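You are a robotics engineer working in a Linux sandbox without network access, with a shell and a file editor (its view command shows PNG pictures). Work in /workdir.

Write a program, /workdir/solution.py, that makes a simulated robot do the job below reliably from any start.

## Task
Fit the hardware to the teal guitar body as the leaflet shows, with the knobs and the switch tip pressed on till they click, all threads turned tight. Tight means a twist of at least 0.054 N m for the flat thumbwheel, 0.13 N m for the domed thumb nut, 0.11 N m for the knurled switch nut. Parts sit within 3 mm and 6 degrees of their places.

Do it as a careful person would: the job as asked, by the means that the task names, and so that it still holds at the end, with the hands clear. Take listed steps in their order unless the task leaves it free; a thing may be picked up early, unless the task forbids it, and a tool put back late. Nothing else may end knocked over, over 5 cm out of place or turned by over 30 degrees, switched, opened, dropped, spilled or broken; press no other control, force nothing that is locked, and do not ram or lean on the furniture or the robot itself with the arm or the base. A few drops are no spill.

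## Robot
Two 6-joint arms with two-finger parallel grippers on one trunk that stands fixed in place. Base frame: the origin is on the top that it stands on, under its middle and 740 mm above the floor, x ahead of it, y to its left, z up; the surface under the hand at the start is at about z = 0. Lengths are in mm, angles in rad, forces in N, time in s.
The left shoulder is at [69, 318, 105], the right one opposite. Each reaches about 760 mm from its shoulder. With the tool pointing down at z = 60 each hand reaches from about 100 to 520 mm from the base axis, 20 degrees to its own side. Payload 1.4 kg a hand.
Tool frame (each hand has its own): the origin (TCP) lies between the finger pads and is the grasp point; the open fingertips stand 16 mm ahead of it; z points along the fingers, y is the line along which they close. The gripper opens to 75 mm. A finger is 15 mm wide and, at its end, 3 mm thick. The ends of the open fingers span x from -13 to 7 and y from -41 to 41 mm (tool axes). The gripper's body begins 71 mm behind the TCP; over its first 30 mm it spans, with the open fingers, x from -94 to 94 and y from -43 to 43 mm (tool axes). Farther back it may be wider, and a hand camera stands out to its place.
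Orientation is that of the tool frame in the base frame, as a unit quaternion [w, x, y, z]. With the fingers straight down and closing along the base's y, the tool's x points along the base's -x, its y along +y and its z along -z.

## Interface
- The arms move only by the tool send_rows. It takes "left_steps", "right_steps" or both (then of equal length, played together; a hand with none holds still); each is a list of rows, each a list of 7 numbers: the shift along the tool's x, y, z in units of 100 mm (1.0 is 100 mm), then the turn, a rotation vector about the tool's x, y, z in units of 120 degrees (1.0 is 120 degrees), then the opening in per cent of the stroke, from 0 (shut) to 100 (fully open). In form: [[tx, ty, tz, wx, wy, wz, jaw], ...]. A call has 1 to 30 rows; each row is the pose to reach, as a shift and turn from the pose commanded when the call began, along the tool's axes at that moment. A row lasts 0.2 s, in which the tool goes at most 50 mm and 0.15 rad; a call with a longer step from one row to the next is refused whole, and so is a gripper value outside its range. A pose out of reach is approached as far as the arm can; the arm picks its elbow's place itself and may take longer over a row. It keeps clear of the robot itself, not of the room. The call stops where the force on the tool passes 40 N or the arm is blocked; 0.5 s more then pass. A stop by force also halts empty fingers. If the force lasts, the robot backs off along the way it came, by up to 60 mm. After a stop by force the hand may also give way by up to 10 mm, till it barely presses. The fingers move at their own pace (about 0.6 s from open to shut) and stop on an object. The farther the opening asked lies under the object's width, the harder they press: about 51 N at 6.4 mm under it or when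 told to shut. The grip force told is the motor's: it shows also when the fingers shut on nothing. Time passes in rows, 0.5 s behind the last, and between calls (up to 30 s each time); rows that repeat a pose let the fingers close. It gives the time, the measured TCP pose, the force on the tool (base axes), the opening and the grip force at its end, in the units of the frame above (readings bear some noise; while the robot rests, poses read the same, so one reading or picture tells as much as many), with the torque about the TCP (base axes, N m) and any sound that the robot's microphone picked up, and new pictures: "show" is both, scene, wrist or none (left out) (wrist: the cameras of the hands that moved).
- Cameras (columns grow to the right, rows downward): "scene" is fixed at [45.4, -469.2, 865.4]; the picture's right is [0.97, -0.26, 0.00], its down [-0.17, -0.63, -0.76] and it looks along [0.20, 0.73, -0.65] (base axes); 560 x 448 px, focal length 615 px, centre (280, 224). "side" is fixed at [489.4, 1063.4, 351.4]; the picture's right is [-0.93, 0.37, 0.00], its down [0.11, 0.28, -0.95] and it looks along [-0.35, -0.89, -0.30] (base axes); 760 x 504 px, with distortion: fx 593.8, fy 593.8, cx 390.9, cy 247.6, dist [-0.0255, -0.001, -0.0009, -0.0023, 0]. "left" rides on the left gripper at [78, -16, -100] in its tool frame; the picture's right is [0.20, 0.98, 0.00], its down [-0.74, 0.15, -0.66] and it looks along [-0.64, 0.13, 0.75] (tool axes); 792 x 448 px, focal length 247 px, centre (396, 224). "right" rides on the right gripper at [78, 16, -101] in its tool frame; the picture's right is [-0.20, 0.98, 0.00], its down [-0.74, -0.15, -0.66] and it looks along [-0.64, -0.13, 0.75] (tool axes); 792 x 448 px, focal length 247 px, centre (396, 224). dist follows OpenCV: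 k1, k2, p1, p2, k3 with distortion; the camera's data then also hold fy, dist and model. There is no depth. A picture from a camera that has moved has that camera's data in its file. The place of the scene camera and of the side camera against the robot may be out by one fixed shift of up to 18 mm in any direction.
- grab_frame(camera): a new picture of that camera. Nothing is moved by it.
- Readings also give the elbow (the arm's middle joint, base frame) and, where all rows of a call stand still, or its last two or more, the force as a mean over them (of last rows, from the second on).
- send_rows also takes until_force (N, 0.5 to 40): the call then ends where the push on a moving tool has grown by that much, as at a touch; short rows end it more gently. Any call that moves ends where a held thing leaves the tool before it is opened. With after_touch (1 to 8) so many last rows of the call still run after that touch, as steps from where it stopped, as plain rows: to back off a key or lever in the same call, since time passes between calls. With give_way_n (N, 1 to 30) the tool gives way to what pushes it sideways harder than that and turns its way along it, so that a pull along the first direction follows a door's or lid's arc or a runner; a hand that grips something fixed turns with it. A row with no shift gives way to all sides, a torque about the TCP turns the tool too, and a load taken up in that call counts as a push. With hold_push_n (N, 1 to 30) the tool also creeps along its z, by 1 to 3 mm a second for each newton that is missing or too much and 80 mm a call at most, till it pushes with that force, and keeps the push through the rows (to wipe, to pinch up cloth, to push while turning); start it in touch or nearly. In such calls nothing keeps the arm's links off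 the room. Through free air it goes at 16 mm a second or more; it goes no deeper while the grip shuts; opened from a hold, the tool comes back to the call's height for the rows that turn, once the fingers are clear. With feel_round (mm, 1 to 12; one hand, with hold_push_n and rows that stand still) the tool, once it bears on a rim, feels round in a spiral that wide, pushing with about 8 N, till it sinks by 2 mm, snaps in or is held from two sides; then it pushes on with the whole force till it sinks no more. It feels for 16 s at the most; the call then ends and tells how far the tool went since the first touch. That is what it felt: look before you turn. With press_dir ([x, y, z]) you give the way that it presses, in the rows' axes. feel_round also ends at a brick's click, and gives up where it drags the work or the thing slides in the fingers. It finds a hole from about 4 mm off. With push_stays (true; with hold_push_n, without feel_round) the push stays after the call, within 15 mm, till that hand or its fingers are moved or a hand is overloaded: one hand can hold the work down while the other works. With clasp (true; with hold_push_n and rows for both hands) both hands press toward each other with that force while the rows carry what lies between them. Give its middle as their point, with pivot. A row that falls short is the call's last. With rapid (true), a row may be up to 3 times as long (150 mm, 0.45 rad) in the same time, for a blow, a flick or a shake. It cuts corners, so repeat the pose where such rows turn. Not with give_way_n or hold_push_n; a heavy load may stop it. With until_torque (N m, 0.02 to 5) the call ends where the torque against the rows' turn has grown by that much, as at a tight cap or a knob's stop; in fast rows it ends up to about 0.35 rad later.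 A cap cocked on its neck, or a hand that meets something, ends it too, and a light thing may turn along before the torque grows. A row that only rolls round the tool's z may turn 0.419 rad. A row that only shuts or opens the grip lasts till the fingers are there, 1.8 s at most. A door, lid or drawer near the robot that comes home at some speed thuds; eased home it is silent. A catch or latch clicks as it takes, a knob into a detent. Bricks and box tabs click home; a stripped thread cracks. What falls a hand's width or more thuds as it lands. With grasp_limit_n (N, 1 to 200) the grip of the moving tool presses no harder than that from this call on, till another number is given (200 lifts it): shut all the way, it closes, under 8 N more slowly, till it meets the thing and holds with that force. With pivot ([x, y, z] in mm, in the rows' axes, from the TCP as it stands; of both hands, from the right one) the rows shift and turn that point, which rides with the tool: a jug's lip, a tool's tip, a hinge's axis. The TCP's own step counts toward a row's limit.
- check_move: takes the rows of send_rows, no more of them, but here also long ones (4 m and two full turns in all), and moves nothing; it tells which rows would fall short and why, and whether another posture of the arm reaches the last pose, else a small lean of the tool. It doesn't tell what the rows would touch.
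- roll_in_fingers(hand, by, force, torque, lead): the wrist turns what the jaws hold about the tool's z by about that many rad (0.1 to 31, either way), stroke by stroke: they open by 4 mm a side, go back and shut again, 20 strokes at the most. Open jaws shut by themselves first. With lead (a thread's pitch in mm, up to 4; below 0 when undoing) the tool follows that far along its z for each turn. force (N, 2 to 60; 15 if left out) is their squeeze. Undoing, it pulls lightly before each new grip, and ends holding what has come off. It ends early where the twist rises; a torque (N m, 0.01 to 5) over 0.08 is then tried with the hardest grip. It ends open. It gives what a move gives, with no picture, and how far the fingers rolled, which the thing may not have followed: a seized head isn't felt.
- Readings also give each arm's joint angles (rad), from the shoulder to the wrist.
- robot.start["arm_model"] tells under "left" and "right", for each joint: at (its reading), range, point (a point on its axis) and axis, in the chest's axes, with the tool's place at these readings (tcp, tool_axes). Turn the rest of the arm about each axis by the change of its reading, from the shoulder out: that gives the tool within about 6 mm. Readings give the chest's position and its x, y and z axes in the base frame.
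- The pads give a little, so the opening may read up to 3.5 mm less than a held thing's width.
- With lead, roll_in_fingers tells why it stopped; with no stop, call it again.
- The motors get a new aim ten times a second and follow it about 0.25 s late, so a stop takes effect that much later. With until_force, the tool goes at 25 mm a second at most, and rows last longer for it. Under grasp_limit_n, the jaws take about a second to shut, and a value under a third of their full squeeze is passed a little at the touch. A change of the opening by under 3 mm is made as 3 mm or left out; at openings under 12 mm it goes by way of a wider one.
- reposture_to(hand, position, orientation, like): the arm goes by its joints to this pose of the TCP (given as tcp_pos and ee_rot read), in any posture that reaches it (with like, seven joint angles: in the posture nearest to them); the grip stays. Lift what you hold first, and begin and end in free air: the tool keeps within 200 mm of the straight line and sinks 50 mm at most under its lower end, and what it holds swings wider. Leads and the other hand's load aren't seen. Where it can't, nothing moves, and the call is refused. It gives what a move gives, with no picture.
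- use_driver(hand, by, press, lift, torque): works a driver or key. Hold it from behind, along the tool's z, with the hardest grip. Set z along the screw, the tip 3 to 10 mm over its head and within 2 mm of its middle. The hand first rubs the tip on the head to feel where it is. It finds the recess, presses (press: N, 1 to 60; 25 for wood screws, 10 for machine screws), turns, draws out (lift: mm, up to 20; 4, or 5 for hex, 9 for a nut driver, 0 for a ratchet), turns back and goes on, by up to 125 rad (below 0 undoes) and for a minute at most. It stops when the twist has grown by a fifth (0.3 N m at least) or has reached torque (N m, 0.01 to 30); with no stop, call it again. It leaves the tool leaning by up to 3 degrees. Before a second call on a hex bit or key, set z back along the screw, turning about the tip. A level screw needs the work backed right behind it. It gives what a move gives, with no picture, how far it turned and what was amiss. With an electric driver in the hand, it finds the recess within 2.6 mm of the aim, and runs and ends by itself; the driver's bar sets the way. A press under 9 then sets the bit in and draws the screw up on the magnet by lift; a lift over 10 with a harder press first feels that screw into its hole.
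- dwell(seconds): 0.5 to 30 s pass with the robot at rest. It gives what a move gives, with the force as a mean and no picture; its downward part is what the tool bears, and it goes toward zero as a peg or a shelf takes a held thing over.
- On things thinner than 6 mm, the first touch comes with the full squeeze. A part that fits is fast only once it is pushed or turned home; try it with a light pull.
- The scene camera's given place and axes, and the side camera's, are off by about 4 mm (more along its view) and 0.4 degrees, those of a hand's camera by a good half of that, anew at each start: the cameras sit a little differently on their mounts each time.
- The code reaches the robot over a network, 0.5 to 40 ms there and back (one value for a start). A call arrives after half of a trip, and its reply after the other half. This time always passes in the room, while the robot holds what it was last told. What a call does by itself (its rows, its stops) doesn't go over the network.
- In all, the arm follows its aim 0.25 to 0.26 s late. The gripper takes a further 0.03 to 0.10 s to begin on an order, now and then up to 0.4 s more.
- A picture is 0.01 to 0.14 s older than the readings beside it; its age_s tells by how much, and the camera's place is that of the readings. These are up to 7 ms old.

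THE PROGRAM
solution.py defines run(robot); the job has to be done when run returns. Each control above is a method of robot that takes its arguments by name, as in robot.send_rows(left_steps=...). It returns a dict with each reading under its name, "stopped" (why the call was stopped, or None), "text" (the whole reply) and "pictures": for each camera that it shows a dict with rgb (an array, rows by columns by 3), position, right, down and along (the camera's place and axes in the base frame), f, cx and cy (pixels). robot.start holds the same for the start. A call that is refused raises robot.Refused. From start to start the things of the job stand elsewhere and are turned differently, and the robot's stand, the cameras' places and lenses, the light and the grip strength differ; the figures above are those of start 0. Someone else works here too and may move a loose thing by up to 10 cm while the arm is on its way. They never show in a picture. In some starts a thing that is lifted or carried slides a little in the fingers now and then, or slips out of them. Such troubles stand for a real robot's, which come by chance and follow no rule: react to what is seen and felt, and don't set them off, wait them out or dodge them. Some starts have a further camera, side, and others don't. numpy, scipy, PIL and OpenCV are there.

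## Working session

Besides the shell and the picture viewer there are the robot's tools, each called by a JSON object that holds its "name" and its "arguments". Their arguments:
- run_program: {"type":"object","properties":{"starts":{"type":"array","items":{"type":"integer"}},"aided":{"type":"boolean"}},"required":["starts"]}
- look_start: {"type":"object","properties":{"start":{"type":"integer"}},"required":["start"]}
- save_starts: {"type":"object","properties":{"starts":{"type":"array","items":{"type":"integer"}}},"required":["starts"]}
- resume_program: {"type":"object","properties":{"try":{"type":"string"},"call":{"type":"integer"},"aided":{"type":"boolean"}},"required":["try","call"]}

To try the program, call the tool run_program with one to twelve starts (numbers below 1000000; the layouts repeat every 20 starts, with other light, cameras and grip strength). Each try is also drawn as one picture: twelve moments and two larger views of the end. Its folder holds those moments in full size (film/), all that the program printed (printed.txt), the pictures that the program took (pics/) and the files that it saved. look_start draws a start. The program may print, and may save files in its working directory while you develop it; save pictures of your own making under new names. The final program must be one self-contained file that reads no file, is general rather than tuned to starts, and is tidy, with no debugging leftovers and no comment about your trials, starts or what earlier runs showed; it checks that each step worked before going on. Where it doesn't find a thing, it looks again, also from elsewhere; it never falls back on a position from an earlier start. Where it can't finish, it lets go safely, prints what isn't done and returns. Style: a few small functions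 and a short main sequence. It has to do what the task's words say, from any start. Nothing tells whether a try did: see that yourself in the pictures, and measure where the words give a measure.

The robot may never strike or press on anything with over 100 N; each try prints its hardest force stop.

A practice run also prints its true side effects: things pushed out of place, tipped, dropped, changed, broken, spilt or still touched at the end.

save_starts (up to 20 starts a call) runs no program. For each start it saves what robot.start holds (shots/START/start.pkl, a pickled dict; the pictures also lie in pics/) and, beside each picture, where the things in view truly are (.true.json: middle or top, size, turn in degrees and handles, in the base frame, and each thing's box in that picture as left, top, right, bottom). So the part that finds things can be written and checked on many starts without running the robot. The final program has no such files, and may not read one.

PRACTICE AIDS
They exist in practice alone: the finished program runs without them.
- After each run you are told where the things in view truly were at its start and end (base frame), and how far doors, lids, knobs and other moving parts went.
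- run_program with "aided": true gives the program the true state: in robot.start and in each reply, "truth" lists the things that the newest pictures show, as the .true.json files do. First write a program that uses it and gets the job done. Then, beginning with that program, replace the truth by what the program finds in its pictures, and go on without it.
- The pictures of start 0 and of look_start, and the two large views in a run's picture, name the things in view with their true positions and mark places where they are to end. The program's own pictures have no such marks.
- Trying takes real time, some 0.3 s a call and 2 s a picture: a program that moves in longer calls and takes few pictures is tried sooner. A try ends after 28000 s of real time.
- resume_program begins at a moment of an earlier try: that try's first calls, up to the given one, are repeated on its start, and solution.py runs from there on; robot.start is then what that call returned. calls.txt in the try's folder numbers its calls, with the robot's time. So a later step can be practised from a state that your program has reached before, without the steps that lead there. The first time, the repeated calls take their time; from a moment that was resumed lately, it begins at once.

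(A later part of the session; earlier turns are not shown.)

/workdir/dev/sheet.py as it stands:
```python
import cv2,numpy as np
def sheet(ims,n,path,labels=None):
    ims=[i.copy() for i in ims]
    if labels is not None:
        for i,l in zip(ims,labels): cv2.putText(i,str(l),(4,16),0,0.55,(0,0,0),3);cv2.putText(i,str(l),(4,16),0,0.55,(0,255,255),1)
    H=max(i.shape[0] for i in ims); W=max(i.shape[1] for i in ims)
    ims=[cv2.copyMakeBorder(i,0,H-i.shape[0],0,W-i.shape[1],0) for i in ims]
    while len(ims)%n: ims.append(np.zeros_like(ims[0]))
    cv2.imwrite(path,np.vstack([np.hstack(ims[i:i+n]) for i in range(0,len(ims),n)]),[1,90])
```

```bash
cd /workdir/src; cat 70_fetch.py
```

```text
# ------------------------------------------------------------------ fetching parts

# Where the left hand looks for parts from: distance and direction from the arm's foot, roll and stoop.
STATIONS = [(300, 0, -90), (250, -15, -90), (200, -30, -110), (270, -50, -45), (200, -60, -45), (175, -50, 0, 20),
            (200, -45, 0), (380, -25, 0), (250, -15, 45), (175, 0, 0, 20), (230, 5, 45), (200, 30, 110), (320, 45, 60),
            (350, 30, 45), (400, 15, 0), (200, 45, -45), (175, 50, 0, 20)]


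@dataclass
class Bench:
    """What is known of the workplace."""
    arms: list
    body: np.ndarray
    leaflet: np.ndarray                          # the left end of its foot; it leans back along x
    loose: list = field(default_factory=list)    # parts that lie about
    fitted: list = field(default_factory=list)   # parts in their places, in the body's frame
    ground: list = field(default_factory=list)   # points that are known to be on the bench
    missed: list = field(default_factory=list)   # poses from which a hand did not get a part

    def body_outline(self):
        return apply(self.body, np.pad(BODY_OUTLINE, ((0, 0), (0, 1))))[:, :2]

    def from_body(self, points):
        """How far points lie from the body, as seen from above."""
        flat = apply(inv(self.body), points).reshape(-1, 3)
        return np.reshape([-cv2.pointPolygonTest(BODY_OUTLINE, (x, y), True) - BODY_ROUNDING for x, y, _ in flat],
                          np.shape(points)[:-1])

    def from_leaflet(self, points):
        x, y, z = apply(inv(self.leaflet), points).T
        return np.maximum(0.58 * z - x, y)

    def room(self, hand, opening, but=None):
        """The least distance between a hand and the things round it."""
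        points = apply(hand, hand_points(opening))
        pegs = [Part(TIP, shift(*at, 10)) for at in [SWITCH, *POSTS, *STUDS]] + [Part(TIP, shift(*at, -4)) for at in POTS]
        things = [part for part in self.loose if part is not but]
        things += [Part(part.kind, self.body @ part.pose) for part in self.fitted + pegs]
        gaps = [self.from_leaflet(points)]
        if hand[2, 3] < BODY_HEIGHT - 10:
            gaps.append(np.maximum(self.from_body(points), points[:, 2] - BODY_HEIGHT))
        return np.min(gaps + [np.maximum(part.distance(points), points[:, 2] - part.top) for part in things])

    def note(self, sightings):
        """Add parts that were seen to the known ones."""
        self.loose = sift([part for part in sightings if self.from_leaflet(part.pose[:3, 3]) > 15
                           and self.from_body(part.pose[:3, 3]) > 0] + self.loose)
        self.ground += [part.place for part in self.loose if part.score > 0.85]
        for part in self.loose:
            part.pose = upright(part.pose)


def survey(bench, kinds, round_number):
    """Look over the bench for parts; every round looks from other places."""
    arm, sightings = bench.arms[0], []
    arm.get_ready(STROKE)
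    for radius, out, *turns in STATIONS:
        with contextlib.suppress(Trouble):
            view = look_from(arm, radius + 12 * np.sin(2 * round_number), out + 9 * np.sin(round_number), *turns)
            sightings += parts_in(view, kinds, min(0.62, 0.67 - 0.05 * round_number))
    bench.loose = [part for part in bench.loose if part.kind not in kinds]
    bench.note(sightings)


def find(bench, kind):
    for round_number in range(1, 5):
        for part in bench.loose:
            if part.kind is kind:
                return part
        if round_number < 4:
            survey(bench, [kind], round_number)
    raise Lost(f'the {kind.name} was not found')


def look_round(bench, arm, kind):
    """Look for a part that has gone astray near a hand, on the bench and on the body."""
    spot, sightings = arm.hand[:2, 3], []
    known = [Part(part.kind, bench.body @ part.pose) for part in bench.fitted] + bench.loose
    arm.get_ready(STROKE)
    for ahead, roll in ((0, 0), (-60, 0), (0, 60), (60, 0), (0, -60)):
        arm.go_over(shift(*spot) @ turn(bearing(spot - arm.foot) + roll) @ shift(ahead))
        view = arm.look()
        for level in (arm.table, BODY_HEIGHT):
            for part in matches(view, kind, shift(*spot, level), (130, 130)):
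                if (part.score > 0.62 and (bench.from_body(part.pose[:3, 3]) < 0) == (level == BODY_HEIGHT)
                        and all(other.distance(part.pose[:3, 3]) > 0 for other in known)
                        and (level == BODY_HEIGHT or has_finish(view, kind, inv(view.camera) @ part.pose))):
                    sightings.append(Part(kind, upright(part.pose), part.score))
        log('    dropped', [(show(part.pose), round(part.score, 2)) for part in sightings])
        if any(part.score > 0.8 for part in sightings):
            break
    bench.loose[:0] = sift(sightings)[:1]


def opening_for(kind):
    return kind.size[1] + 14


def grips(bench, arm, part, leans):
    """Poses of a hand round a part, with a fingertip level with its foot, each with its awkwardness.
    The hand is tipped back and aside by one of some pairs of angles."""
    kind, outward, opening = part.kind, part.place - arm.foot, opening_for(part.kind)
    places = (0, -25, 25) if kind.size[0] > 3 * kind.size[1] else (0,)
    for roll, along, (back, aside) in itertools.product(range(0, 360, 15 if kind.round else 180), places, leans):
        sideways = abs(np.sin(rad(aside)))
        hand = part.pose @ shift(along, 0, sideways * opening / 2) @ turn(roll) @ turn(aside, (1, 0, 0)) @ leant(back)
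        away = abs((bearing(hand[:3, 0]) - bearing(outward) + 180) % 360 - 180)
        if away < 118 and norm(outward) < 680 and sideways * (kind.size[1] + 7) < kind.size[2] - 2:
            crowding = np.exp(-bench.room(hand, opening, part) / 2.5)
            misses = sum(norm(untwist(inv(miss) @ hand) / spread(15, 15, 15, 8, 20)) < 1 for miss in bench.missed)
            yield 60 * sideways + 50 * crowding + 12 * misses + abs(along) / 4 + away / 60, hand


def good_grip(bench, arm, part, lean):
    """The best pose of a hand, tipped back by lean, for taking a part; or None."""
    choices = sorted(grips(bench, arm, part, [(lean, 0)]), key=lambda choice: choice[0])
    return next((hand for cost, hand in choices if cost < 18 and arm.berth(hand) == BERTH), None)


def any_grip(bench, part):
    """An arm that gets at a part, with its fingers pointing outward or in under the robot; and the pose of its hand."""
    choices = []
    for arm in bench.arms:
        arm.get_ready(opening_for(part.kind))
        way = arm.to_robot(part.pose) if norm(part.place - arm.foot) < 400 else part.place - arm.foot
        choices += [(cost + tilt(hand), arm, hand) for cost, hand in
                    grips(bench, arm, part, itertools.product(span(36, 6), span(24, 6))) if hand[:2, 2] @ way <= 0]
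    least, best = 130, None
    for cost, arm, hand in sorted(choices, key=lambda choice: choice[0]):
        if cost < least:
            cost += 4 * (BERTH - arm.berth(hand))
        if cost < least:
            least, best = cost, (arm, hand)
    if best is None:
        bench.loose.remove(part)
        raise Trouble(f'the {part.kind.name} is out of reach')
    return best


def see_standing(view, part, reach):
    """Bring up to date where a part stands, given its height."""
    kind = part.kind
    rough = view.snap(kind, inv(view.camera) @ part.pose, span(reach), span(reach))
    fit = view.fit(kind.shape, rough, spread(1, 1, 0.01, 0.01, 0.01 if kind.round else 2), (3, 2, 2))
    log('    part', show(view.camera @ fit.pose), 'like %.2f' % view.likeness(kind, fit.pose))
    if view.likeness(kind, fit.pose) < 0.4:
        raise Trouble(f'the {kind.name} is no longer where it was')
    part.pose = upright(view.camera @ fit.pose)


def spot_again(view, part):
    """Look for a part where it was last seen."""
    kind, height = part.kind, part.pose[2, 3]
    near = [seen for seen in matches(view, kind, shift(*part.pose[:3, 3]), (75, 75))
            if norm(seen.place - part.place) < max(20, kind.size[0] / 3) and seen.score > 0.5]
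    if not near:
        raise Trouble(f'the {kind.name} is no longer where it was')
    best = max(near, key=lambda seen: seen.score).pose
    turned = 0 if kind.round else (bearing(best[:3, 0]) - bearing(part.pose[:3, 0]) + 90) % 180 - 90
    log('    spot', show(best), 'score %.2f moved' % max(seen.score for seen in near), best[:2, 3] - part.place, turned)
    part.pose = shift(*best[:2, 3], height) @ turn(bearing(part.pose[:3, 0]) + turned)


def lowest_tip(arm):
    return apply(arm.hand, [(x, y * arm.gap / 2, 0) for x in (-6, 6) for y in (-1, 1)])[:, 2].min()


def land_round(arm, part, grip):
    """Set the open fingertips down on both sides of a part, on what it stands on."""
    kind, level = part.kind, part.pose[2, 3]
    arm.move(poised(part.pose @ grip, HOVER))
    view = arm.look()
    spot_again(view, part)
    sightline = part.pose[:3, 3] - view.camera[:3, 3]
    for _ in range(4):
        arm.move(poised(part.pose @ grip, max(kind.size[2] + 2, 14)), step=10)
        arm.move(poised(part.pose @ grip, 6), step=6)
        arm.press(3, 5)
        if lowest_tip(arm) > level + 5:
            arm.press(3, 5)
        landed = lowest_tip(arm) < level + 7
        if landed:
            part.pose[:3, 3] += sightline * (lowest_tip(arm) - part.pose[2, 3]) / sightline[2]
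        see_standing(arm.look(), part, 6)
        off = (inv(part.pose @ grip) @ arm.hand)[:2, 3]
        log('    landed', landed, off)
        if landed and norm(off) < (3.5 if kind.round else 5):
            return
    raise Trouble(f'the fingers do not get round the {kind.name}')


def close_on(arm, part, grip, height):
    """Shut the fingers on a part, at a height over its foot; returns how it should lie in the hand."""
    kind, on_bench = part.kind, part.pose[2, 3] < BODY_HEIGHT / 2
    if on_bench:
        part.pose[2, 3] = arm.table
    land_round(arm, part, grip)
    if on_bench:
        arm.table = (arm.table + part.pose[2, 3]) / 2
    raised = shift(z=height) @ arm.hand
    for _ in range(3):
        if raised[2, 3] - arm.hand[2, 3] > 1.2:
            arm.move(raised, step=5)
    held = inv(arm.hand) @ part.pose
    arm.set_fingers(0)
    if not -3.5 < arm.gap + 1.5 - kind.size[1] < 3.5 + abs(held[1, 2]) * kind.size[2]:
        raise Trouble(f'the fingers missed the {kind.name}')
    if height:
        arm.press(3, 3)
        held[2, 3] = (inv(arm.hand) @ part.pose)[2, 3] - 0.6
    held = turn(np.degrees(np.arcsin(held[1, 2])), (1, 0, 0)) @ held
    askew = bearing(held[:3, 0]) if kind.round else (bearing(held[:3, 0]) + 90) % 180 - 90
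    return shift(y=-held[1, 3]) @ held @ turn(-askew)


def take(bench, arm, part, hand, height=0):
    """Pick a part up."""
    arm.go_over(hand)
    bench.loose.remove(part)
    try:
        arm.load = Part(part.kind, close_on(arm, part, inv(part.pose) @ hand, height))
    except Trouble:
        bench.missed.append(hand)
        arm.set_fingers(opening_for(part.kind))
        look_round(bench, arm, part.kind)
        raise
    arm.lift(HOVER)


def see_load(arm, view, tolerance=1.2):
    """How a part lies in the hand. It may have shifted along the pads, but by no more than a tolerance."""
    load = arm.load
    rough = view.snap(load.kind, inv(arm.mount) @ load.pose, span(4), [0])
    fit = view.fit(load.kind.shape, rough, spread(1, 0.25, 0.01, 0.01, 0.01 if load.kind.round else 0.4), (3, 2, 2))
    log('    held', load.pose[:3, 3], show(arm.mount @ fit.pose), 'like %.2f sup %.2f' % (view.likeness(load.kind, fit.pose), fit.support))
    pose = arm.mount @ fit.pose
    if view.likeness(load.kind, fit.pose) < 0.3 or norm(pose[:3, 3] - load.pose[:3, 3]) > tolerance:
        raise Trouble(f'the {load.kind.name} slid in the fingers')
    return pose


def let_go(arm, opening):
    arm.load = None
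    arm.set_fingers(opening)
    arm.lift(30)


def free_spots(bench, kind, arms):
    """Poses on the bench with room for a part, in easy reach of some arms; the best first."""
    ground = cv2.convexHull(np.float32([*bench.ground, *bench.body_outline(), bench.arms[0].foot, (0, 0)]))
    poses = np.array([shift(x, y) @ turn(yaw) for x in range(110, 420, 20) for y in range(-140, 600, 20)
                      if np.hypot(x, y) > 135 and all(200 < norm(arm.foot - [x, y]) < 425 for arm in arms)
                      and cv2.pointPolygonTest(ground, (x, y), True) > kind.size[0] / 2 + 10
                      for yaw in range(0, 360, 30)])
    rims = kind.footprint()[::3] @ poses[:, :3, :3].transpose(0, 2, 1) + poses[:, None, :3, 3]
    free = np.min([bench.from_body(rims), *(part.distance(rims) for part in bench.loose)], axis=(0, 2))
    farthest = np.max([norm(poses[:, :2, 3] - arm.foot, axis=1) for arm in arms], axis=0)
    return poses[[k for k in np.argsort(farthest / 20 - np.minimum(free, 35)) if free[k] > 12]]


def hand_over(bench, giver, taker, lean=0):
    """Stand a held part on a free spot of the bench, from which an arm can take it well."""
    kind, held = giver.load.kind, giver.load.pose
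    for pose in free_spots(bench, kind, (giver, taker)):
        hand, part = pose @ inv(held), Part(kind, pose.copy())
        if bench.room(hand, opening_for(kind)) > 10 and giver.berth(hand) == BERTH and good_grip(bench, taker, part, lean) is not None:
            giver.go_over(hand)
            giver.move(poised(hand, HOVER), shift(z=10 + giver.table) @ hand)
            giver.press(3, 6)
            part.pose[:2, 3] = (giver.hand @ held)[:2, 3]
            bench.loose.insert(0, part)
            return let_go(giver, kind.size[1] + 9)
    raise Trouble('there is no free spot on the bench')


def fetch(bench, arm, kind, lean):
    """Get a part into a hand that is tipped back by lean, by way of a better spot if need be."""
    for _ in range(3):
        part = find(bench, kind)
        arm.get_ready(opening_for(kind))
        hand = good_grip(bench, arm, part, lean)
        if hand is not None:
            take(bench, arm, part, hand, kind.grip)
            arm.load.pose = see_load(arm, arm.look(), 2.2)
            return
        giver, hand = any_grip(bench, part)
        take(bench, giver, part, hand)
        hand_over(bench, giver, arm, lean)
    raise Trouble(f'the {kind.name} is out of reach')
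```

```bash
cd /workdir/src; cat 80_fit.py 90_main.py; cat ../dev/final.py ../dev/build.py ../dev/dbg.py ../dev/e_mech.py
```

```text
# ------------------------------------------------------------------ fitting parts to the body

FIRST_TURN = 120
SCREW_LEAN = 12.0   # brings the wrist over the fingertips, so that the arm stays still while the hand turns


def see_body(bench, arm, covered=()):
    """Bring the body's pose up to date by a look at its features, of which parts may cover some."""
    view = arm.look()
    hidden = view.hidden.copy()
    if arm.load:
        view.hide([arm.load.kind.volume()], inv(arm.mount) @ arm.load.pose)
    screens = [apply(part.pose, part.kind.volume()) for part in [*bench.fitted, *covered]]
    guess = shift(*bench.body[:2, 3], BODY_HEIGHT) @ turn(bearing(bench.body[:3, 0]))
    fit = view.fit(CAVITIES + PEGS, inv(view.camera) @ guess, spread(3, 3, 1.5, 0.5, 1), (8, 6, 4, 3, 2, 2), screens, True)
    log('    body', show(view.camera @ fit.pose), 'edges %d sup %.2f' % (fit.edges, fit.support))
    if fit.support < 0.5:
        fit = fit_body(view, spot_body(view), screens)
        log('    BODY', show(view.camera @ fit.pose), 'edges %d sup %.2f' % (fit.edges, fit.support))
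    if fit.support < 0.5 or fit.edges < 40:
        raise Trouble('the body is not seen clearly')
    bench.body, view.hidden = view.camera @ fit.pose, hidden
    return view


def placing(bench, arm, step, held):
    """How easily an arm puts a part in its place, and the turn of the part about the vertical that suits it best."""
    yaws = np.arange(0, 360, 12 if step.kind.round else 180)
    ease = np.full(len(yaws), -1.0)
    for k, yaw in enumerate(yaws):
        hand = bench.body @ step.pose(step.entry + 5) @ turn(yaw) @ inv(held)
        out = hand[:2, 3] - arm.foot
        joints = arm.joints_for(hand) if hand[:2, 0] @ out > -0.5 * norm(out) and norm(out) < 560 else None
        if joints is not None:
            ease[k] = min((joints - arm.limits[:, 0]).min(), (arm.limits[:, 1] - joints).min())
    if step.starts_on_top:
        ease = np.min([np.roll(ease, k) for k in range(FIRST_TURN // 12 + 1)], axis=0)
    return ease.max(), yaws[ease.argmax()]


def choose_arm(bench, step):
    """The arm for a step, and how far its hand has to be tipped back to reach."""
    for lean, arm in itertools.product((0, SCREW_LEAN, 20), bench.arms):
        if placing(bench, arm, step, inv(shift(z=step.kind.grip) @ leant(lean)))[0] > 0.06:
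            return arm, lean
    raise Trouble(f'the place of the {step.kind.name} is out of reach')


def load_on_body(bench, arm, step):
    """Where the held part is, from its place on the body's top."""
    return (inv(bench.body @ step.pose(0)) @ arm.hand @ arm.load.pose)[:3, 3]


def catches(bench, arm, step):
    """Start a held nut on its thread, and try it with a light pull."""
    axis = shift(*(arm.hand @ arm.load.pose)[:3, 3])
    arm.move(*[axis @ turn(-angle) @ inv(axis) @ arm.hand for angle in range(0, FIRST_TURN + 1, 8)][1:], **arm.bearing_down(3))
    see_body(bench, arm)
    before = load_on_body(bench, arm, step)
    arm.move(shift(z=14) @ arm.hand, step=3.6)
    see_body(bench, arm)
    log('    pull', before, load_on_body(bench, arm, step))
    return load_on_body(bench, arm, step)[2] - before[2] < 2.2


def goes_on(bench, arm, step):
    """Whether a part that has been set down on its place has found its peg or cavity."""
    depth = step.entry - load_on_body(bench, arm, step)[2]
    if step.starts_on_top:
        return depth > -1.3 and catches(bench, arm, step)
    if step.clicks or not 1 < depth < 3.5:
        return depth > 1
    arm.press(5, 4)
    return step.entry - load_on_body(bench, arm, step)[2] > 3.5


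def likeliest_offset(misses, play):
    """Where a part with some play most likely goes on, from where it is seen to belong, after some misses."""
    grid = np.array(list(itertools.product(span(4), repeat=2)))
    belief = (1 + norm(grid, axis=1) ** 2) ** -2
    for miss in misses:
        belief *= 1 - 0.9 * np.exp(-(norm(grid - miss, axis=1) / play) ** 4)
    return grid[(np.exp(-norm(grid[:, None] - grid, axis=2) ** 2 / 1.6) @ belief).argmax()]


def insert(bench, arm, step):
    """Carry the held part to its place, and try till it goes on there."""
    ease, yaw = placing(bench, arm, step, arm.load.pose)
    log('    ease', ease, yaw)
    misses, play = [], 0.45 if step.kind is JACK else 1.1

    def aim():
        return bench.body @ step.pose(step.entry + 3) @ shift(*likeliest_offset(misses, play)) @ turn(yaw) @ inv(arm.load.pose)

    def sight():
        see_load(arm, see_body(bench, arm))

    arm.go_over(aim())
    arm.load.pose = see_load(arm, see_body(bench, arm), 1.5)
    while len(misses) < 12:
        arm.steer(aim, sight)
        arm.clicked = False
        arm.press(4, 4)
        see_body(bench, arm)
        offset = load_on_body(bench, arm, step)[:2]
        log('    AT', likeliest_offset(misses, play), load_on_body(bench, arm, step))
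        if goes_on(bench, arm, step):
            return
        misses.append(offset)
    raise Trouble(f'the {step.kind.name} does not go on')


def lower(bench, arm, step):
    """Let a part down as far as the hand can go with it."""
    for _ in range(4):
        before = load_on_body(bench, arm, step)[2]
        if before < max(step.seat, -step.kind.grip) + 2 or arm.clicked:
            return
        arm.press(5, int(np.clip((before - step.seat) / 2, 3, 10)))
        log('    at', load_on_body(bench, arm, step))
        if before - load_on_body(bench, arm, step)[2] < 1:
            return


def click_on(bench, arm, step):
    """Press ever harder, till there is a click."""
    for force in (9, 15, 22, 30, 30):
        if not arm.clicked:
            arm.press(force, 6)
            log('    at', arm.load and load_on_body(bench, arm, step), arm.force)
    if not arm.clicked:
        with contextlib.suppress(Trouble):
            arm.move(shift(z=-8) @ arm.hand, step=2)
    arm.press(2, 3)


def press_home(bench, arm, step):
    """Press on the top of a part that stands on its place, with the fingertips."""
    kind = step.kind
    arm.opening = {RING: 40, WASHER: 20}.get(kind, 0)
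    under = shift(z=-kind.size[2])
    yaw = placing(bench, arm, step, under @ leant(-SCREW_LEAN))[1]
    arm.go_over(bench.body @ step.pose(0) @ turn(yaw))
    see_body(bench, arm)
    arm.steer(lambda: bench.body @ step.pose(step.entry + 3) @ turn(yaw) @ inv(under) @ leant(SCREW_LEAN), lambda: see_body(bench, arm))
    arm.clicked = False
    arm.press(8, 9)
    if step.clicks:
        click_on(bench, arm, step)
    let_go(arm, arm.opening)


def stroke_of(bench, arm, step):
    """The longest clockwise series of hand poses round a nut that an arm can go through."""
    centre = apply(bench.body, [*step.at, step.seat + 0.3 * step.kind.size[2] + 0.7])
    poses = [shift(*centre) @ turn(bearing(centre[:2] - arm.foot) + roll) @ leant(SCREW_LEAN) for roll in span(112, 16)[::-1]]
    runs = itertools.groupby(poses, key=lambda pose: arm.joints_for(pose, 0.025) is not None)
    stroke = max((list(run) for reachable, run in runs if reachable), key=len, default=[])
    if len(stroke) < 4:
        raise Trouble(f'the place of the {step.kind.name} is out of reach')
    return stroke


def screw(bench, arm, step):
    """Run a nut down its thread, stroke by stroke, till it is tight."""
    nut, turned, stops = Part(step.kind, step.pose(step.seat + 2)), 0, 0
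    arm.load = None
    while turned < 10 * 360:
        stroke = stroke_of(bench, arm, step)
        here = np.argmin([norm(untwist(inv(pose) @ arm.hand)[3:]) for pose in stroke])
        arm.set_fingers(step.kind.size[1] + 11)
        arm.move(*[shift(z=3) @ pose for pose in stroke[here:0:-1]], stroke[0], rapid=True)
        see_body(bench, arm, [nut])
        stroke = stroke_of(bench, arm, step)
        for _ in range(3):
            off = (inv(stroke[0]) @ arm.hand)[:3, 3]
            log('    off', off)
            if norm(off[:2]) > 10:
                raise Trouble(f'the fingers have strayed from the {step.kind.name}')
            if (abs(off) < [2.5, 3, 1.3]).all():
                break
            arm.move(stroke[0], step=1.5)
        arm.set_fingers(0)
        if abs(arm.gap + 1.5 - step.kind.size[1]) > 3.5:
            raise Trouble(f'the {step.kind.name} came off')
        before = arm.joints[5]
        arm.move(*stroke[1:], rapid=True, until_torque=1.6 * step.torque + 0.05)
        last = np.degrees(abs(arm.joints[5] - before))
        turned, stops = turned + last, stops + 1 if arm.reply['stopped'] else 0
        log('    turned', last, turned, arm.reply[arm.side + '_wrist_torque'], show(inv(bench.body @ step.pose(0)) @ arm.hand))
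        if stops > 1 and last < 30:
            return
    raise Trouble(f'the {step.kind.name} does not get tight')


def screw_again(bench, arm, step):
    """Come down round a nut that is on its thread, and screw it tight."""
    arm.opening = step.kind.size[1] + 11
    arm.go_over(stroke_of(bench, arm, step)[0])
    see_body(bench, arm)
    arm.steer(lambda: stroke_of(bench, arm, step)[0], lambda: see_body(bench, arm))
    screw(bench, arm, step)
    let_go(arm, step.kind.size[1] + 9)


def seen_height(bench, view, step):
    """How well a view shows a part on its place, and at what height."""
    kind, found = step.kind, []
    play = 0.3 if kind.round else 0.7
    for height in np.arange(step.seat, step.entry + 3, 2.5):
        shape = [np.maximum(solid, [-999, -999, -height]) for solid in kind.shape]
        guess = inv(view.camera) @ bench.body @ step.pose(height)
        pose = view.fit(shape, guess, spread(play, play, 1.5, 1, 0.01 if kind.round else 1), (3, 2, 2)).pose
        found.append((view.agreement(shape, pose).mean(), (inv(bench.body) @ view.camera @ pose)[2, 3]))
    log('    sits', np.array(found).T)
    return max(found)


# ------------------------------------------------------------------ the job

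def is_on(bench, step):
    return len(bench.fitted) > LEAFLET.index(step)


def put_on(bench, arm, step):
    """Put the held part on its place and make it fast there."""
    insert(bench, arm, step)
    bench.fitted.append(Part(step.kind, step.pose(step.seat)))
    try:
        if not step.starts_on_top:
            lower(bench, arm, step)
        if step.clicks:
            click_on(bench, arm, step)
        if step.torque:
            screw(bench, arm, step)
    finally:
        let_go(arm, step.kind.size[1] + 9)


def inspect(bench, arm, step):
    """The height at which a part stands on its place. A doubtful look is repeated from other sides."""
    looks = [seen_height(bench, see_body(bench, arm), step)]
    for roll in (50, -50):
        match, height = looks[-1]
        if match > 0.6 and height < step.seat + 3:
            return height
        place = apply(bench.body, [*step.at, 0])[:2]
        arm.go_over(shift(*place) @ turn(bearing(place - arm.foot) + roll))
        looks.append(seen_height(bench, see_body(bench, arm), step))
    match, height = max(looks)
    if match < 0.5:
        bench.fitted.pop()
        look_round(bench, arm, step.kind)
        raise Trouble(f'the {step.kind.name} is not on its place')
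    return height


def fit_part(bench, step):
    """Do one step of the leaflet, or what is left of it, and check it."""
    arm, lean = choose_arm(bench, step)
    log('    arm', arm.side, lean)
    if is_on(bench, step):
        arm.go_over(stroke_of(bench, arm, step)[0])
        inspect(bench, arm, step)
        (screw_again if step.torque else press_home)(bench, arm, step)
    else:
        if not arm.load:
            fetch(bench, arm, step.kind, lean)
            checkpoint(bench, step)
        put_on(bench, arm, step)
    if inspect(bench, arm, step) > step.seat + 3 or step.clicks and not arm.clicked:
        raise Trouble(f'the {step.kind.name} is not home')


def free_hands(bench):
    """Stand on the bench what a hand still holds, and open the fingers."""
    for arm in bench.arms:
        if arm.load:
            arm.set_fingers(0)
        if arm.load and arm.gap > arm.load.kind.size[1] - 6:
            hand_over(bench, arm, arm)
        elif arm.load:
            kind, arm.load = arm.load.kind, None
            look_round(bench, arm, kind)
        elif arm.opening == 0:
            let_go(arm, min(arm.gap + 9, STROKE))


def persist(action, tries):
    """Do something, and begin it anew as long as it runs into trouble."""
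    for _ in range(tries):
        try:
            return action()
        except Trouble as trouble:
            log('TROUBLE', trouble)
            reason = trouble
    raise Lost(reason)


def do_step(bench, step):
    free_hands(bench)
    fit_part(bench, step)


def set_up(arms):
    """Find the body, the leaflet behind it and the parts."""
    body = study_body(arms[::-1], find_body(arms))
    bench = Bench(arms, body, body @ LEAFLET_FOOT)
    calibrated(bench)
    survey(bench, KINDS, 0)
    return bench


def withdraw(arms, bench):
    """Put down what is still held, and take the hands clear."""
    with contextlib.suppress(Lost):
        if bench:
            persist(lambda: free_hands(bench), 3)
    for arm in arms:
        with contextlib.suppress(Lost):
            persist(arm.rise, 3)


def run(robot):
    arms = [Arm(robot, 'left'), Arm(robot, 'right')]
    arms[0].partner, arms[1].partner = arms[::-1]
    bench, to_do = None, list(LEAFLET)
    try:
        bench = persist(lambda: set_up(arms), 2)
        while to_do:
            checkpoint(bench, to_do[0])
            persist(lambda: do_step(bench, to_do[0]), 12)
            to_do.pop(0)
    except Lost as reason:
        print(f'Stopped because {reason}. Not fitted:', ', '.join(step.kind.name for step in to_do))
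    withdraw(arms, bench)
# the clean build: the sources without their logging lines
import glob,re,ast
src=''.join(open(f).read() for f in sorted(glob.glob('/workdir/src/[0-9]*.py')))
src=''.join(l for l in src.splitlines(True) if not re.match(r'\s*(log|checkpoint|calibrated)\(',l))
ast.parse(src);assert not re.search(r'(?<![.\w])(log|checkpoint|calibrated|show)\(',src)
open('/workdir/solution.py','w').write(src);print(len(src.splitlines()),'lines, widest',max(map(len,src.splitlines())))
import glob,sys,os
root=os.path.dirname(os.path.dirname(os.path.abspath(__file__)))
src=''.join(open(f).read() for f in sorted(glob.glob(root+'/src/[0-9]*.py')))
open(root+'/dev/sol.py','w').write(src)
extra=''.join('\n\n'+open(f).read() for f in sys.argv[1:])
open(root+'/solution.py','w').write(src+extra)
# ---- debug harness
import pickle, time, traceback, os, glob
np.set_printoptions(precision=2, suppress=True, linewidth=200)
_log = open('log.txt', 'w', buffering=1)
_n = [0]
def log(*a): print(*a, file=_log)
_view_init = View.__init__
def _vi(self, picture, arm):
    _view_init(self, picture, arm); _n[0] += 1; self.n = _n[0]
    cv2.imwrite(f'v{self.n:03d}.png', picture['rgb'][:, :, ::-1], [cv2.IMWRITE_PNG_COMPRESSION, 1])
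    pickle.dump(dict(side=arm.side, joints=arm.joints, gap=arm.gap, hand=arm.hand, mount=arm.mount.copy(), truth=_truth[0], call=_calls[0], load=arm.load and (arm.load.kind.name, arm.load.pose.copy()), opening=arm.opening), open(f'v{self.n:03d}.pkl', 'wb'))
    log(f'  [view {self.n}]')
View.__init__ = _vi
_calls = [0]; _truth = [None]; _cpu = [time.process_time()]
class Spy:
    def __init__(s, robot): s._r = robot; s.start = robot.start; s.Refused = robot.Refused
    def __getattr__(s, name):
        f = getattr(s._r, name)
        def call(**k):
            cpu = time.process_time() - _cpu[0]; r = f(**k); _calls[0] += 1; _cpu[0] = time.process_time(); _truth[0] = r.get('truth')
            if cpu > 0.7: log('  cpu %.1f' % cpu)
            if name not in ('grab_frame', 'check_move'):
                side = k.get('hand') or ('left' if 'left_steps' in k else 'right' if 'right_steps' in k else 'left')
                opts = {a: b for a, b in k.items() if not a.endswith('_steps') and a not in ('press_dir', 'hand')}
                known = ('time_s', 'left_', 'right_', 'chest', 'left joints', 'right joints', 'truth')
                extra = ' | '.join(l for l in r['text'].split('\n') if l and not l.startswith(known) and not l.startswith('stops so far'))
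                log(f"  #{_calls[0]} t={r['time_s']} {name.replace('send_rows', 'rows')} {side[0]} n={len(k.get(side + '_steps', []))} {opts or ''} z={r[side + '_tcp_pos'][2]} Fz={r[side + '_contact_force'][2]} gap={r[side + '_finger_gap']} {extra.replace('; the commanded pose is now the measured one', '')}")
            return r
        return call
def show(T): return untwist(T) * [1, 1, 1, 57.296, 57.296, 57.296]
def checkpoint(bench, step):
    P = lambda parts: [(p.kind.name, p.pose, p.score) for p in parts]
    arms = [{k: v for k, v in a.__dict__.items() if k not in ('robot', 'partner', 'reply')} | {'load': a.load and P([a.load])} for a in bench.arms]
    pickle.dump(dict(body=bench.body, leaflet=bench.leaflet, loose=P(bench.loose), fitted=P(bench.fitted), ground=bench.ground, extra=(LEAFLET.index(step),), arms=arms), open(f'ck{_calls[0]:04d}.pkl', 'wb'))
    if step is LEAFLET[0] and not any(a.load for a in bench.arms):
        for p in bench.loose: log(p.kind.name, show(p.pose), p.score)
    log('CHECKPOINT', _calls[0], LEAFLET.index(step), step.kind.name, 'held' if any(a.load for a in bench.arms) else '')
def restore(robot, name, call):
    d = glob.glob(f'/workdir/runs/{name}*')[0]; s = pickle.load(open(f'{d}/ck{call:04d}.pkl', 'rb')); KN = {k.name: k for k in KINDS}
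    for f in ('start.pkl', 'cal.pkl'): open(f, 'wb').write(open(f'{d}/{f}', 'rb').read())
    P = lambda parts: [Part(KN[n], p, sc) for n, p, sc in parts]
    arms = []
    for state in s['arms']:
        a = Arm.__new__(Arm); a.__dict__.update(dict(table=0.0, load=None, clicked=False) | {k: v for k, v in state.items() if k != 'berth'}); a.robot, a.reply = robot, robot.start; arms.append(a)
        a.load = a.load and P(a.load)[0]
    arms[0].partner, arms[1].partner = arms[::-1]; _calls[0] = call
    return Bench(arms, s['body'], s.get('leaflet', s['body'] @ shift(168, 335, -BODY_HEIGHT)), P(s['loose']), P(s['fitted']), s.get('ground', [p[1][:2, 3] for p in s['loose']])), s['extra'][0]
def calibrated(bench):
    robot = bench.arms[0].robot; log('body', show(bench.body))
    pickle.dump({k: v for k, v in robot.start.items() if k != 'pictures'} | {'pictures': {s: robot.start['pictures'][s] for s in ('left', 'right')}}, open('start.pkl', 'wb'))
    pickle.dump((bench.body, [(a.errors, a.mount) for a in bench.arms], _n[0]), open('cal.pkl', 'wb'))
_run = run
def run(robot):
    try: _run(Spy(robot))
    except Exception: log(traceback.format_exc()); print('CRASH')
```

```bash
cd /workdir; ls runs | tail -30; ls runs/038_start133 | grep -v '^v[0-9]' | grep -v '^ck' | head -20; ls runs/038_start133/pics | head -8; cat runs/038_start133/pics/$(ls runs/038_start133/pics | grep json | sed -n 10p); head -c 1500 runs/038_start133/calls.txt; cat dev/rep.py dev/e_drop.py dev/evrest.py; df -h /workdir | tail -1
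```

```text
034_start93
034_start95
035_start93
035_start95
036_start113
036_start115
036_start81
036_start82
036_start84
036_start99
037_start100
037_start105
037_start108
037_start109
037_start110
037_start111
038_start104
038_start112
038_start116
038_start117
038_start118
038_start133
039_start100
039_start105
039_start112
039_start73
040_start100
040_start105
040_start112
040_start73
cal.pkl
calls.txt
film
film.png
log.txt
pics
printed.txt
solution.py
start.pkl
000_left.json
000_left.png
000_right.json
000_right.png
000_scene.json
000_scene.png
000_side.json
000_side.png
{"position": [329.1, -54.5, 225.6], "right": [-0.9957, 0.0343, -0.0865], "down": [-0.0402, 0.6797, 0.7324], "along": [0.084, 0.7327, -0.6753], "f": 247.4, "cx": 396.0, "cy": 224.0, "age_s": 0.043}1 3.0 s send_rows
2 3.0 s grab_frame
3 6.1 s send_rows
4 8.7 s send_rows
5 8.7 s grab_frame
6 10.5 s send_rows
7 10.5 s grab_frame
8 12.3 s send_rows
9 12.3 s grab_frame
10 13.6 s send_rows
11 13.6 s grab_frame
12 15.7 s send_rows
13 15.7 s grab_frame
14 17.5 s send_rows
15 17.5 s grab_frame
16 25.3 s send_rows
17 30.6 s send_rows
18 30.6 s grab_frame
19 32.4 s send_rows
20 32.4 s grab_frame
21 34.2 s send_rows
22 34.2 s grab_frame
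23 35.4 s send_rows
24 35.4 s grab_frame
25 37.2 s send_rows
26 37.2 s grab_frame
27 39.2 s send_rows
28 39.2 s grab_frame
29 44.3 s send_rows
30 48.8 s send_rows
31 48.8 s grab_frame
32 51.6 s send_rows
33 51.6 s grab_frame
34 54.6 s send_rows
35 54.6 s grab_frame
36 57.9 s send_rows
37 57.9 s grab_frame
38 60.0 s send_rows
39 60.0 s grab_frame
40 63.5 s send_rows
41 63.5 s grab_frame
42 65.9 s send_rows
43 65.9 s grab_frame
44 68.9 s send_rows
45 68.9 s grab_frame
46 72.5 s send_rows
47 72.5 s grab_frame
48 75.2 s send_rows
49 75.2 s grab_frame
50 77.5 s send_rows
51 79.4 s send_rows
52 79.4 s grab_frame
53 83.9 s send_rows
54 83.9 s grab_frame
55 87.1 s send_rows
56 87.1 s grab_frame
57 89.8 s send_rows
58 89.8 s grab_frame
59 93.5 s send_rows
60 93.5 s grab_frame
61 96.7 s send_rows
62 96.7 s grab_frame
63 100.3 s send_rows
64 100.3 s grab_frame
65 103.3 s send_rows
66 103.3 s check_move
67 105.0 s send_rows
68 106.2 s send_rows
69 106.2 s grab_frame
70 107.2 s send_rows
71 108.1 s send_rows
72 109.6 s send_rows
73 109.7 s grab_frame
74 110.7 sfrom sol import *
from sheet import sheet
import pickle,glob,time,sys,re
np.set_printoptions(precision=2,suppress=True,linewidth=200)
def show(T): return untwist(T)*[1,1,1,57.296,57.296,57.296]
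class Rob: pass
class Run:
    def __init__(s,name):
        s.dir=glob.glob(f'../runs/{name}*')[0];r=Rob();r.start=pickle.load(open(s.dir+'/start.pkl','rb'));s.arms={h:Arm(r,h) for h in('left','right')}
        try:
            s.body,cal,s.ncal=pickle.load(open(s.dir+'/cal.pkl','rb'))
            for a,(e,m) in zip(s.arms.values(),cal):a.errors,a.mount=e,m
        except FileNotFoundError: pass
        s.n=len(glob.glob(s.dir+'/v*.png'))
    def view(s,k,asrun=False):
        d=pickle.load(open(f'{s.dir}/v{k:03d}.pkl','rb'));a=s.arms[d['side']];j=np.zeros(7);j[JOINTS]=d['joints']
        a.reply={a.side+'_joint angles':j,a.side+'_finger_gap':d['gap']}
        rgb=cv2.imread(f'{s.dir}/v{k:03d}.png')[:,:,::-1];v=View(dict(rgb=rgb,f=247.4,cx=396,cy=224),a);v.rgb=rgb;v.arm=a;v.d=d;return v
def canvas(v,s=1,gamma=1):return cv2.resize(np.ascontiguousarray((255*(v.rgb[:,:,::-1]/255.)**gamma).astype(np.uint8)),None,fx=s,fy=s,interpolation=cv2.INTER_CUBIC)
def dots(im,v,shape,T,s=1,col=(0,0,255),screens=(),body=False):
    P,n=v.outline(shape,T,screens,body)
    for u in (v.project(T,P)+.5)*s-.5: cv2.circle(im,tuple(np.round(u*16).astype(int)),8 if s<3 else 14,col,-1,cv2.LINE_AA,4)
import json
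NAMES={'open black pickup':'black pickup','cream pickup ring':'ring','covered gold pickup':'gold pickup','saddle bridge':'bridge','tailpiece':'tailpiece','jack plate':'jack plate','cream switch washer':'washer','flat thumbwheel':'thumbwheel','domed thumb nut':'domed nut','black knob':'black knob','orange knob':'orange knob'}
def truth(start):
    out={}
    for f in glob.glob(f'../shots/{start%20}/pics/*.true.json'):
        for t in json.load(open(f))['things']:
            if t['name'] in NAMES: out[(t['name'],*t['centre'])]=(NAMES[t['name']],shift(*t['centre'][:2])@turn(t['yaw']+(90 if t['size'][1]>t['size'][0]+5 else 0)),t['size'][2])
    return list(out.values())
SURV=[f'012_start{s}' for s in(21,22,24,25,27,28,29,30)]+['011_start3','011_start6']
def startof(R):return int(R.dir.split('start')[-1])
# experiment: let every part fall once while it is carried, and see what the recovery makes of it
import random
_armed = [None]; _dropped = set(); _step = [None]
_play, _take, _look_round = Arm.play, take, look_round
def play(self, waypoints, step=47, **options):
    if self.load and _armed[0] and not options:
        poses = [self.reading]
        for w in waypoints: poses += line(poses[-1], w, step, 0.14)
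        poses = poses[:30]
        high = [k for k, p in enumerate(poses) if k and p[2, 3] > 95]
        if high and (_armed[0] == 'rise' or len(high) >= 3):
            k = high[0] if _armed[0] == 'rise' else min(random.choice(high), random.choice(high)) if random.random() < 0.5 else random.choice(high)
            rows = self.rows(poses[0], poses[1:k + 2] + ([] if k + 1 < len(poses) else [poses[-1]]))
            rows[-1][6] = min(100, (self.load.kind.size[1] + 16) / 0.75)
            log('DROP', self.load.kind.name, _armed[0], 'row', k, 'of', len(poses) - 1, 'part', show(self.hand_at(self.joints) @ self.load.pose))
            _armed[0] = None; _dropped.add(_step[0])
            self.reply = self.robot.send_rows(**{self.side + '_steps': rows})
            log('DROPPED at', show(self.hand @ self.load.pose), 'tilt %.0f' % tilt(self.hand @ self.load.pose))
            raise Trouble('the held thing left the tool')
    return _play(self, waypoints, step, **options)
Arm.play = play
def take(bench, arm, part, hand, height=0):
    _take(bench, arm, part, hand, height)
    direct = traceback.extract_stack()[-2].line.count('kind.grip')
    if _step[0] not in _dropped and (direct or random.random() < 0.5) and _step[0] in DROPS:
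        _armed[0] = 'rise' if random.random() < 0.3 else 'swing'
def look_round(bench, arm, kind):
    spot = arm.hand[:2, 3]
    _look_round(bench, arm, kind)
    for t in _truth[0] or []:
        if norm(np.array(t['centre'][:2]) - spot) < 130 and (t['tilt'] > 3 or sorted(t['size'][:2]) and abs(max(t['size']) - max(kind.size)) < 3):
            log('TRUTH', t['name'], t['centre'], 'tilt', t['tilt'], t['foot_top_z'], 'in body', apply(inv(bench.body), t['centre']))
def run(robot):
    robot = Spy(robot)
    random.seed(int(sum(robot.start['left_tcp_pos']) * 10) + SEED)
    arms = [Arm(robot, 'left'), Arm(robot, 'right')]
    arms[0].partner, arms[1].partner = arms[::-1]
    try:
        bench = persist(lambda: set_up(arms), 2)
        for k, step in enumerate(LEAFLET):
            checkpoint(bench, step); _step[0] = k
            try:
                persist(lambda: do_step(bench, step), 7)
                log('RESULT', k, step.kind.name, 'ok', k in _dropped)
            except Lost as reason:
                log('RESULT', k, step.kind.name, 'LOST', reason)
                if not is_on(bench, step): bench.fitted.append(Part(step.kind, step.pose(step.seat)))
            _armed[0] = None
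        withdraw(arms, bench)
    except Exception: log(traceback.format_exc()); print('CRASH')
# how the rests of a kind score on parts whose true tilt is known
from rep import *
import os,collections
def cases(runs,name,lo,hi,n,near=(120,260)):
    out=[]
    for d in sorted(x for r in runs.split() for x in glob.glob('../runs/'+r+'_*')):
        for f in sorted(glob.glob(d+'/v*.pkl'))[12:]:
            s=pickle.load(open(f,'rb'));cam=s['hand']@s['mount']
            if s['load'] or s['opening']<70: continue
            for t in s['truth'] or []:
                if NAMES.get(t['name'])==name and lo<=t['tilt']<=hi and abs(t['foot_top_z'][0]-(0 if t['foot_top_z'][0]<20 else 43))<6:
                    if norm(np.array(t['centre'][:2])-s['hand'][:2,3])<90 and near[0]<norm(cam[:3,3]-t['centre'])<near[1]: out.append((d.split('/')[-1],int(os.path.basename(f)[1:-4]),t))
    seen=collections.Counter();pick=[]
    for x in out:
        key=(x[0],round(x[2]['centre'][0]/15),round(x[2]['centre'][1]/15));seen[key]+=1;pick.append((seen[key],len(pick),x))
    return [x for _,_,x in sorted(pick)[:n]]
RUNS={}
def score(run,k,t,kind):
    R=RUNS.setdefault(run,None) or Run(run);RUNS[run]=R;v=R.view(k);level=0 if t['foot_top_z'][0]<20 else 44;out=[]
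    for rest in rests_of(kind):
        c=[p for p in matches(v,rest,shift(*v.arm.hand[:2,3],level),(130,130)) if norm(p.place-t['centre'][:2])<32]
        b=max(c,key=lambda p:p.score,default=None);out.append((b,b and has_finish(v,rest,inv(v.camera)@b.pose)))
    return v,out
if __name__=='__main__':
    tiles=[]
    for kind in KINDS:
        if len(rests_of(kind))<2 or sys.argv[2:] and not any(a in kind.name for a in sys.argv[2:]): continue
        print(kind.name,[(r.tipped,tuple(map(float,r.size))) for r in rests_of(kind)])
        for lo,hi in((0,2),(60,100),(165,180)):
            for run,k,t in cases(sys.argv[1],kind.name,lo,hi,4):
                v,out=score(run,k,t,kind)
                print('   ',t['tilt'],run,k,' '.join('  -  ' if b is None else '%.2f%s'%(b.score,' ' if fin else 'x') for b,fin in out))
/dev/vda        252G   17G   65G  21% /
```

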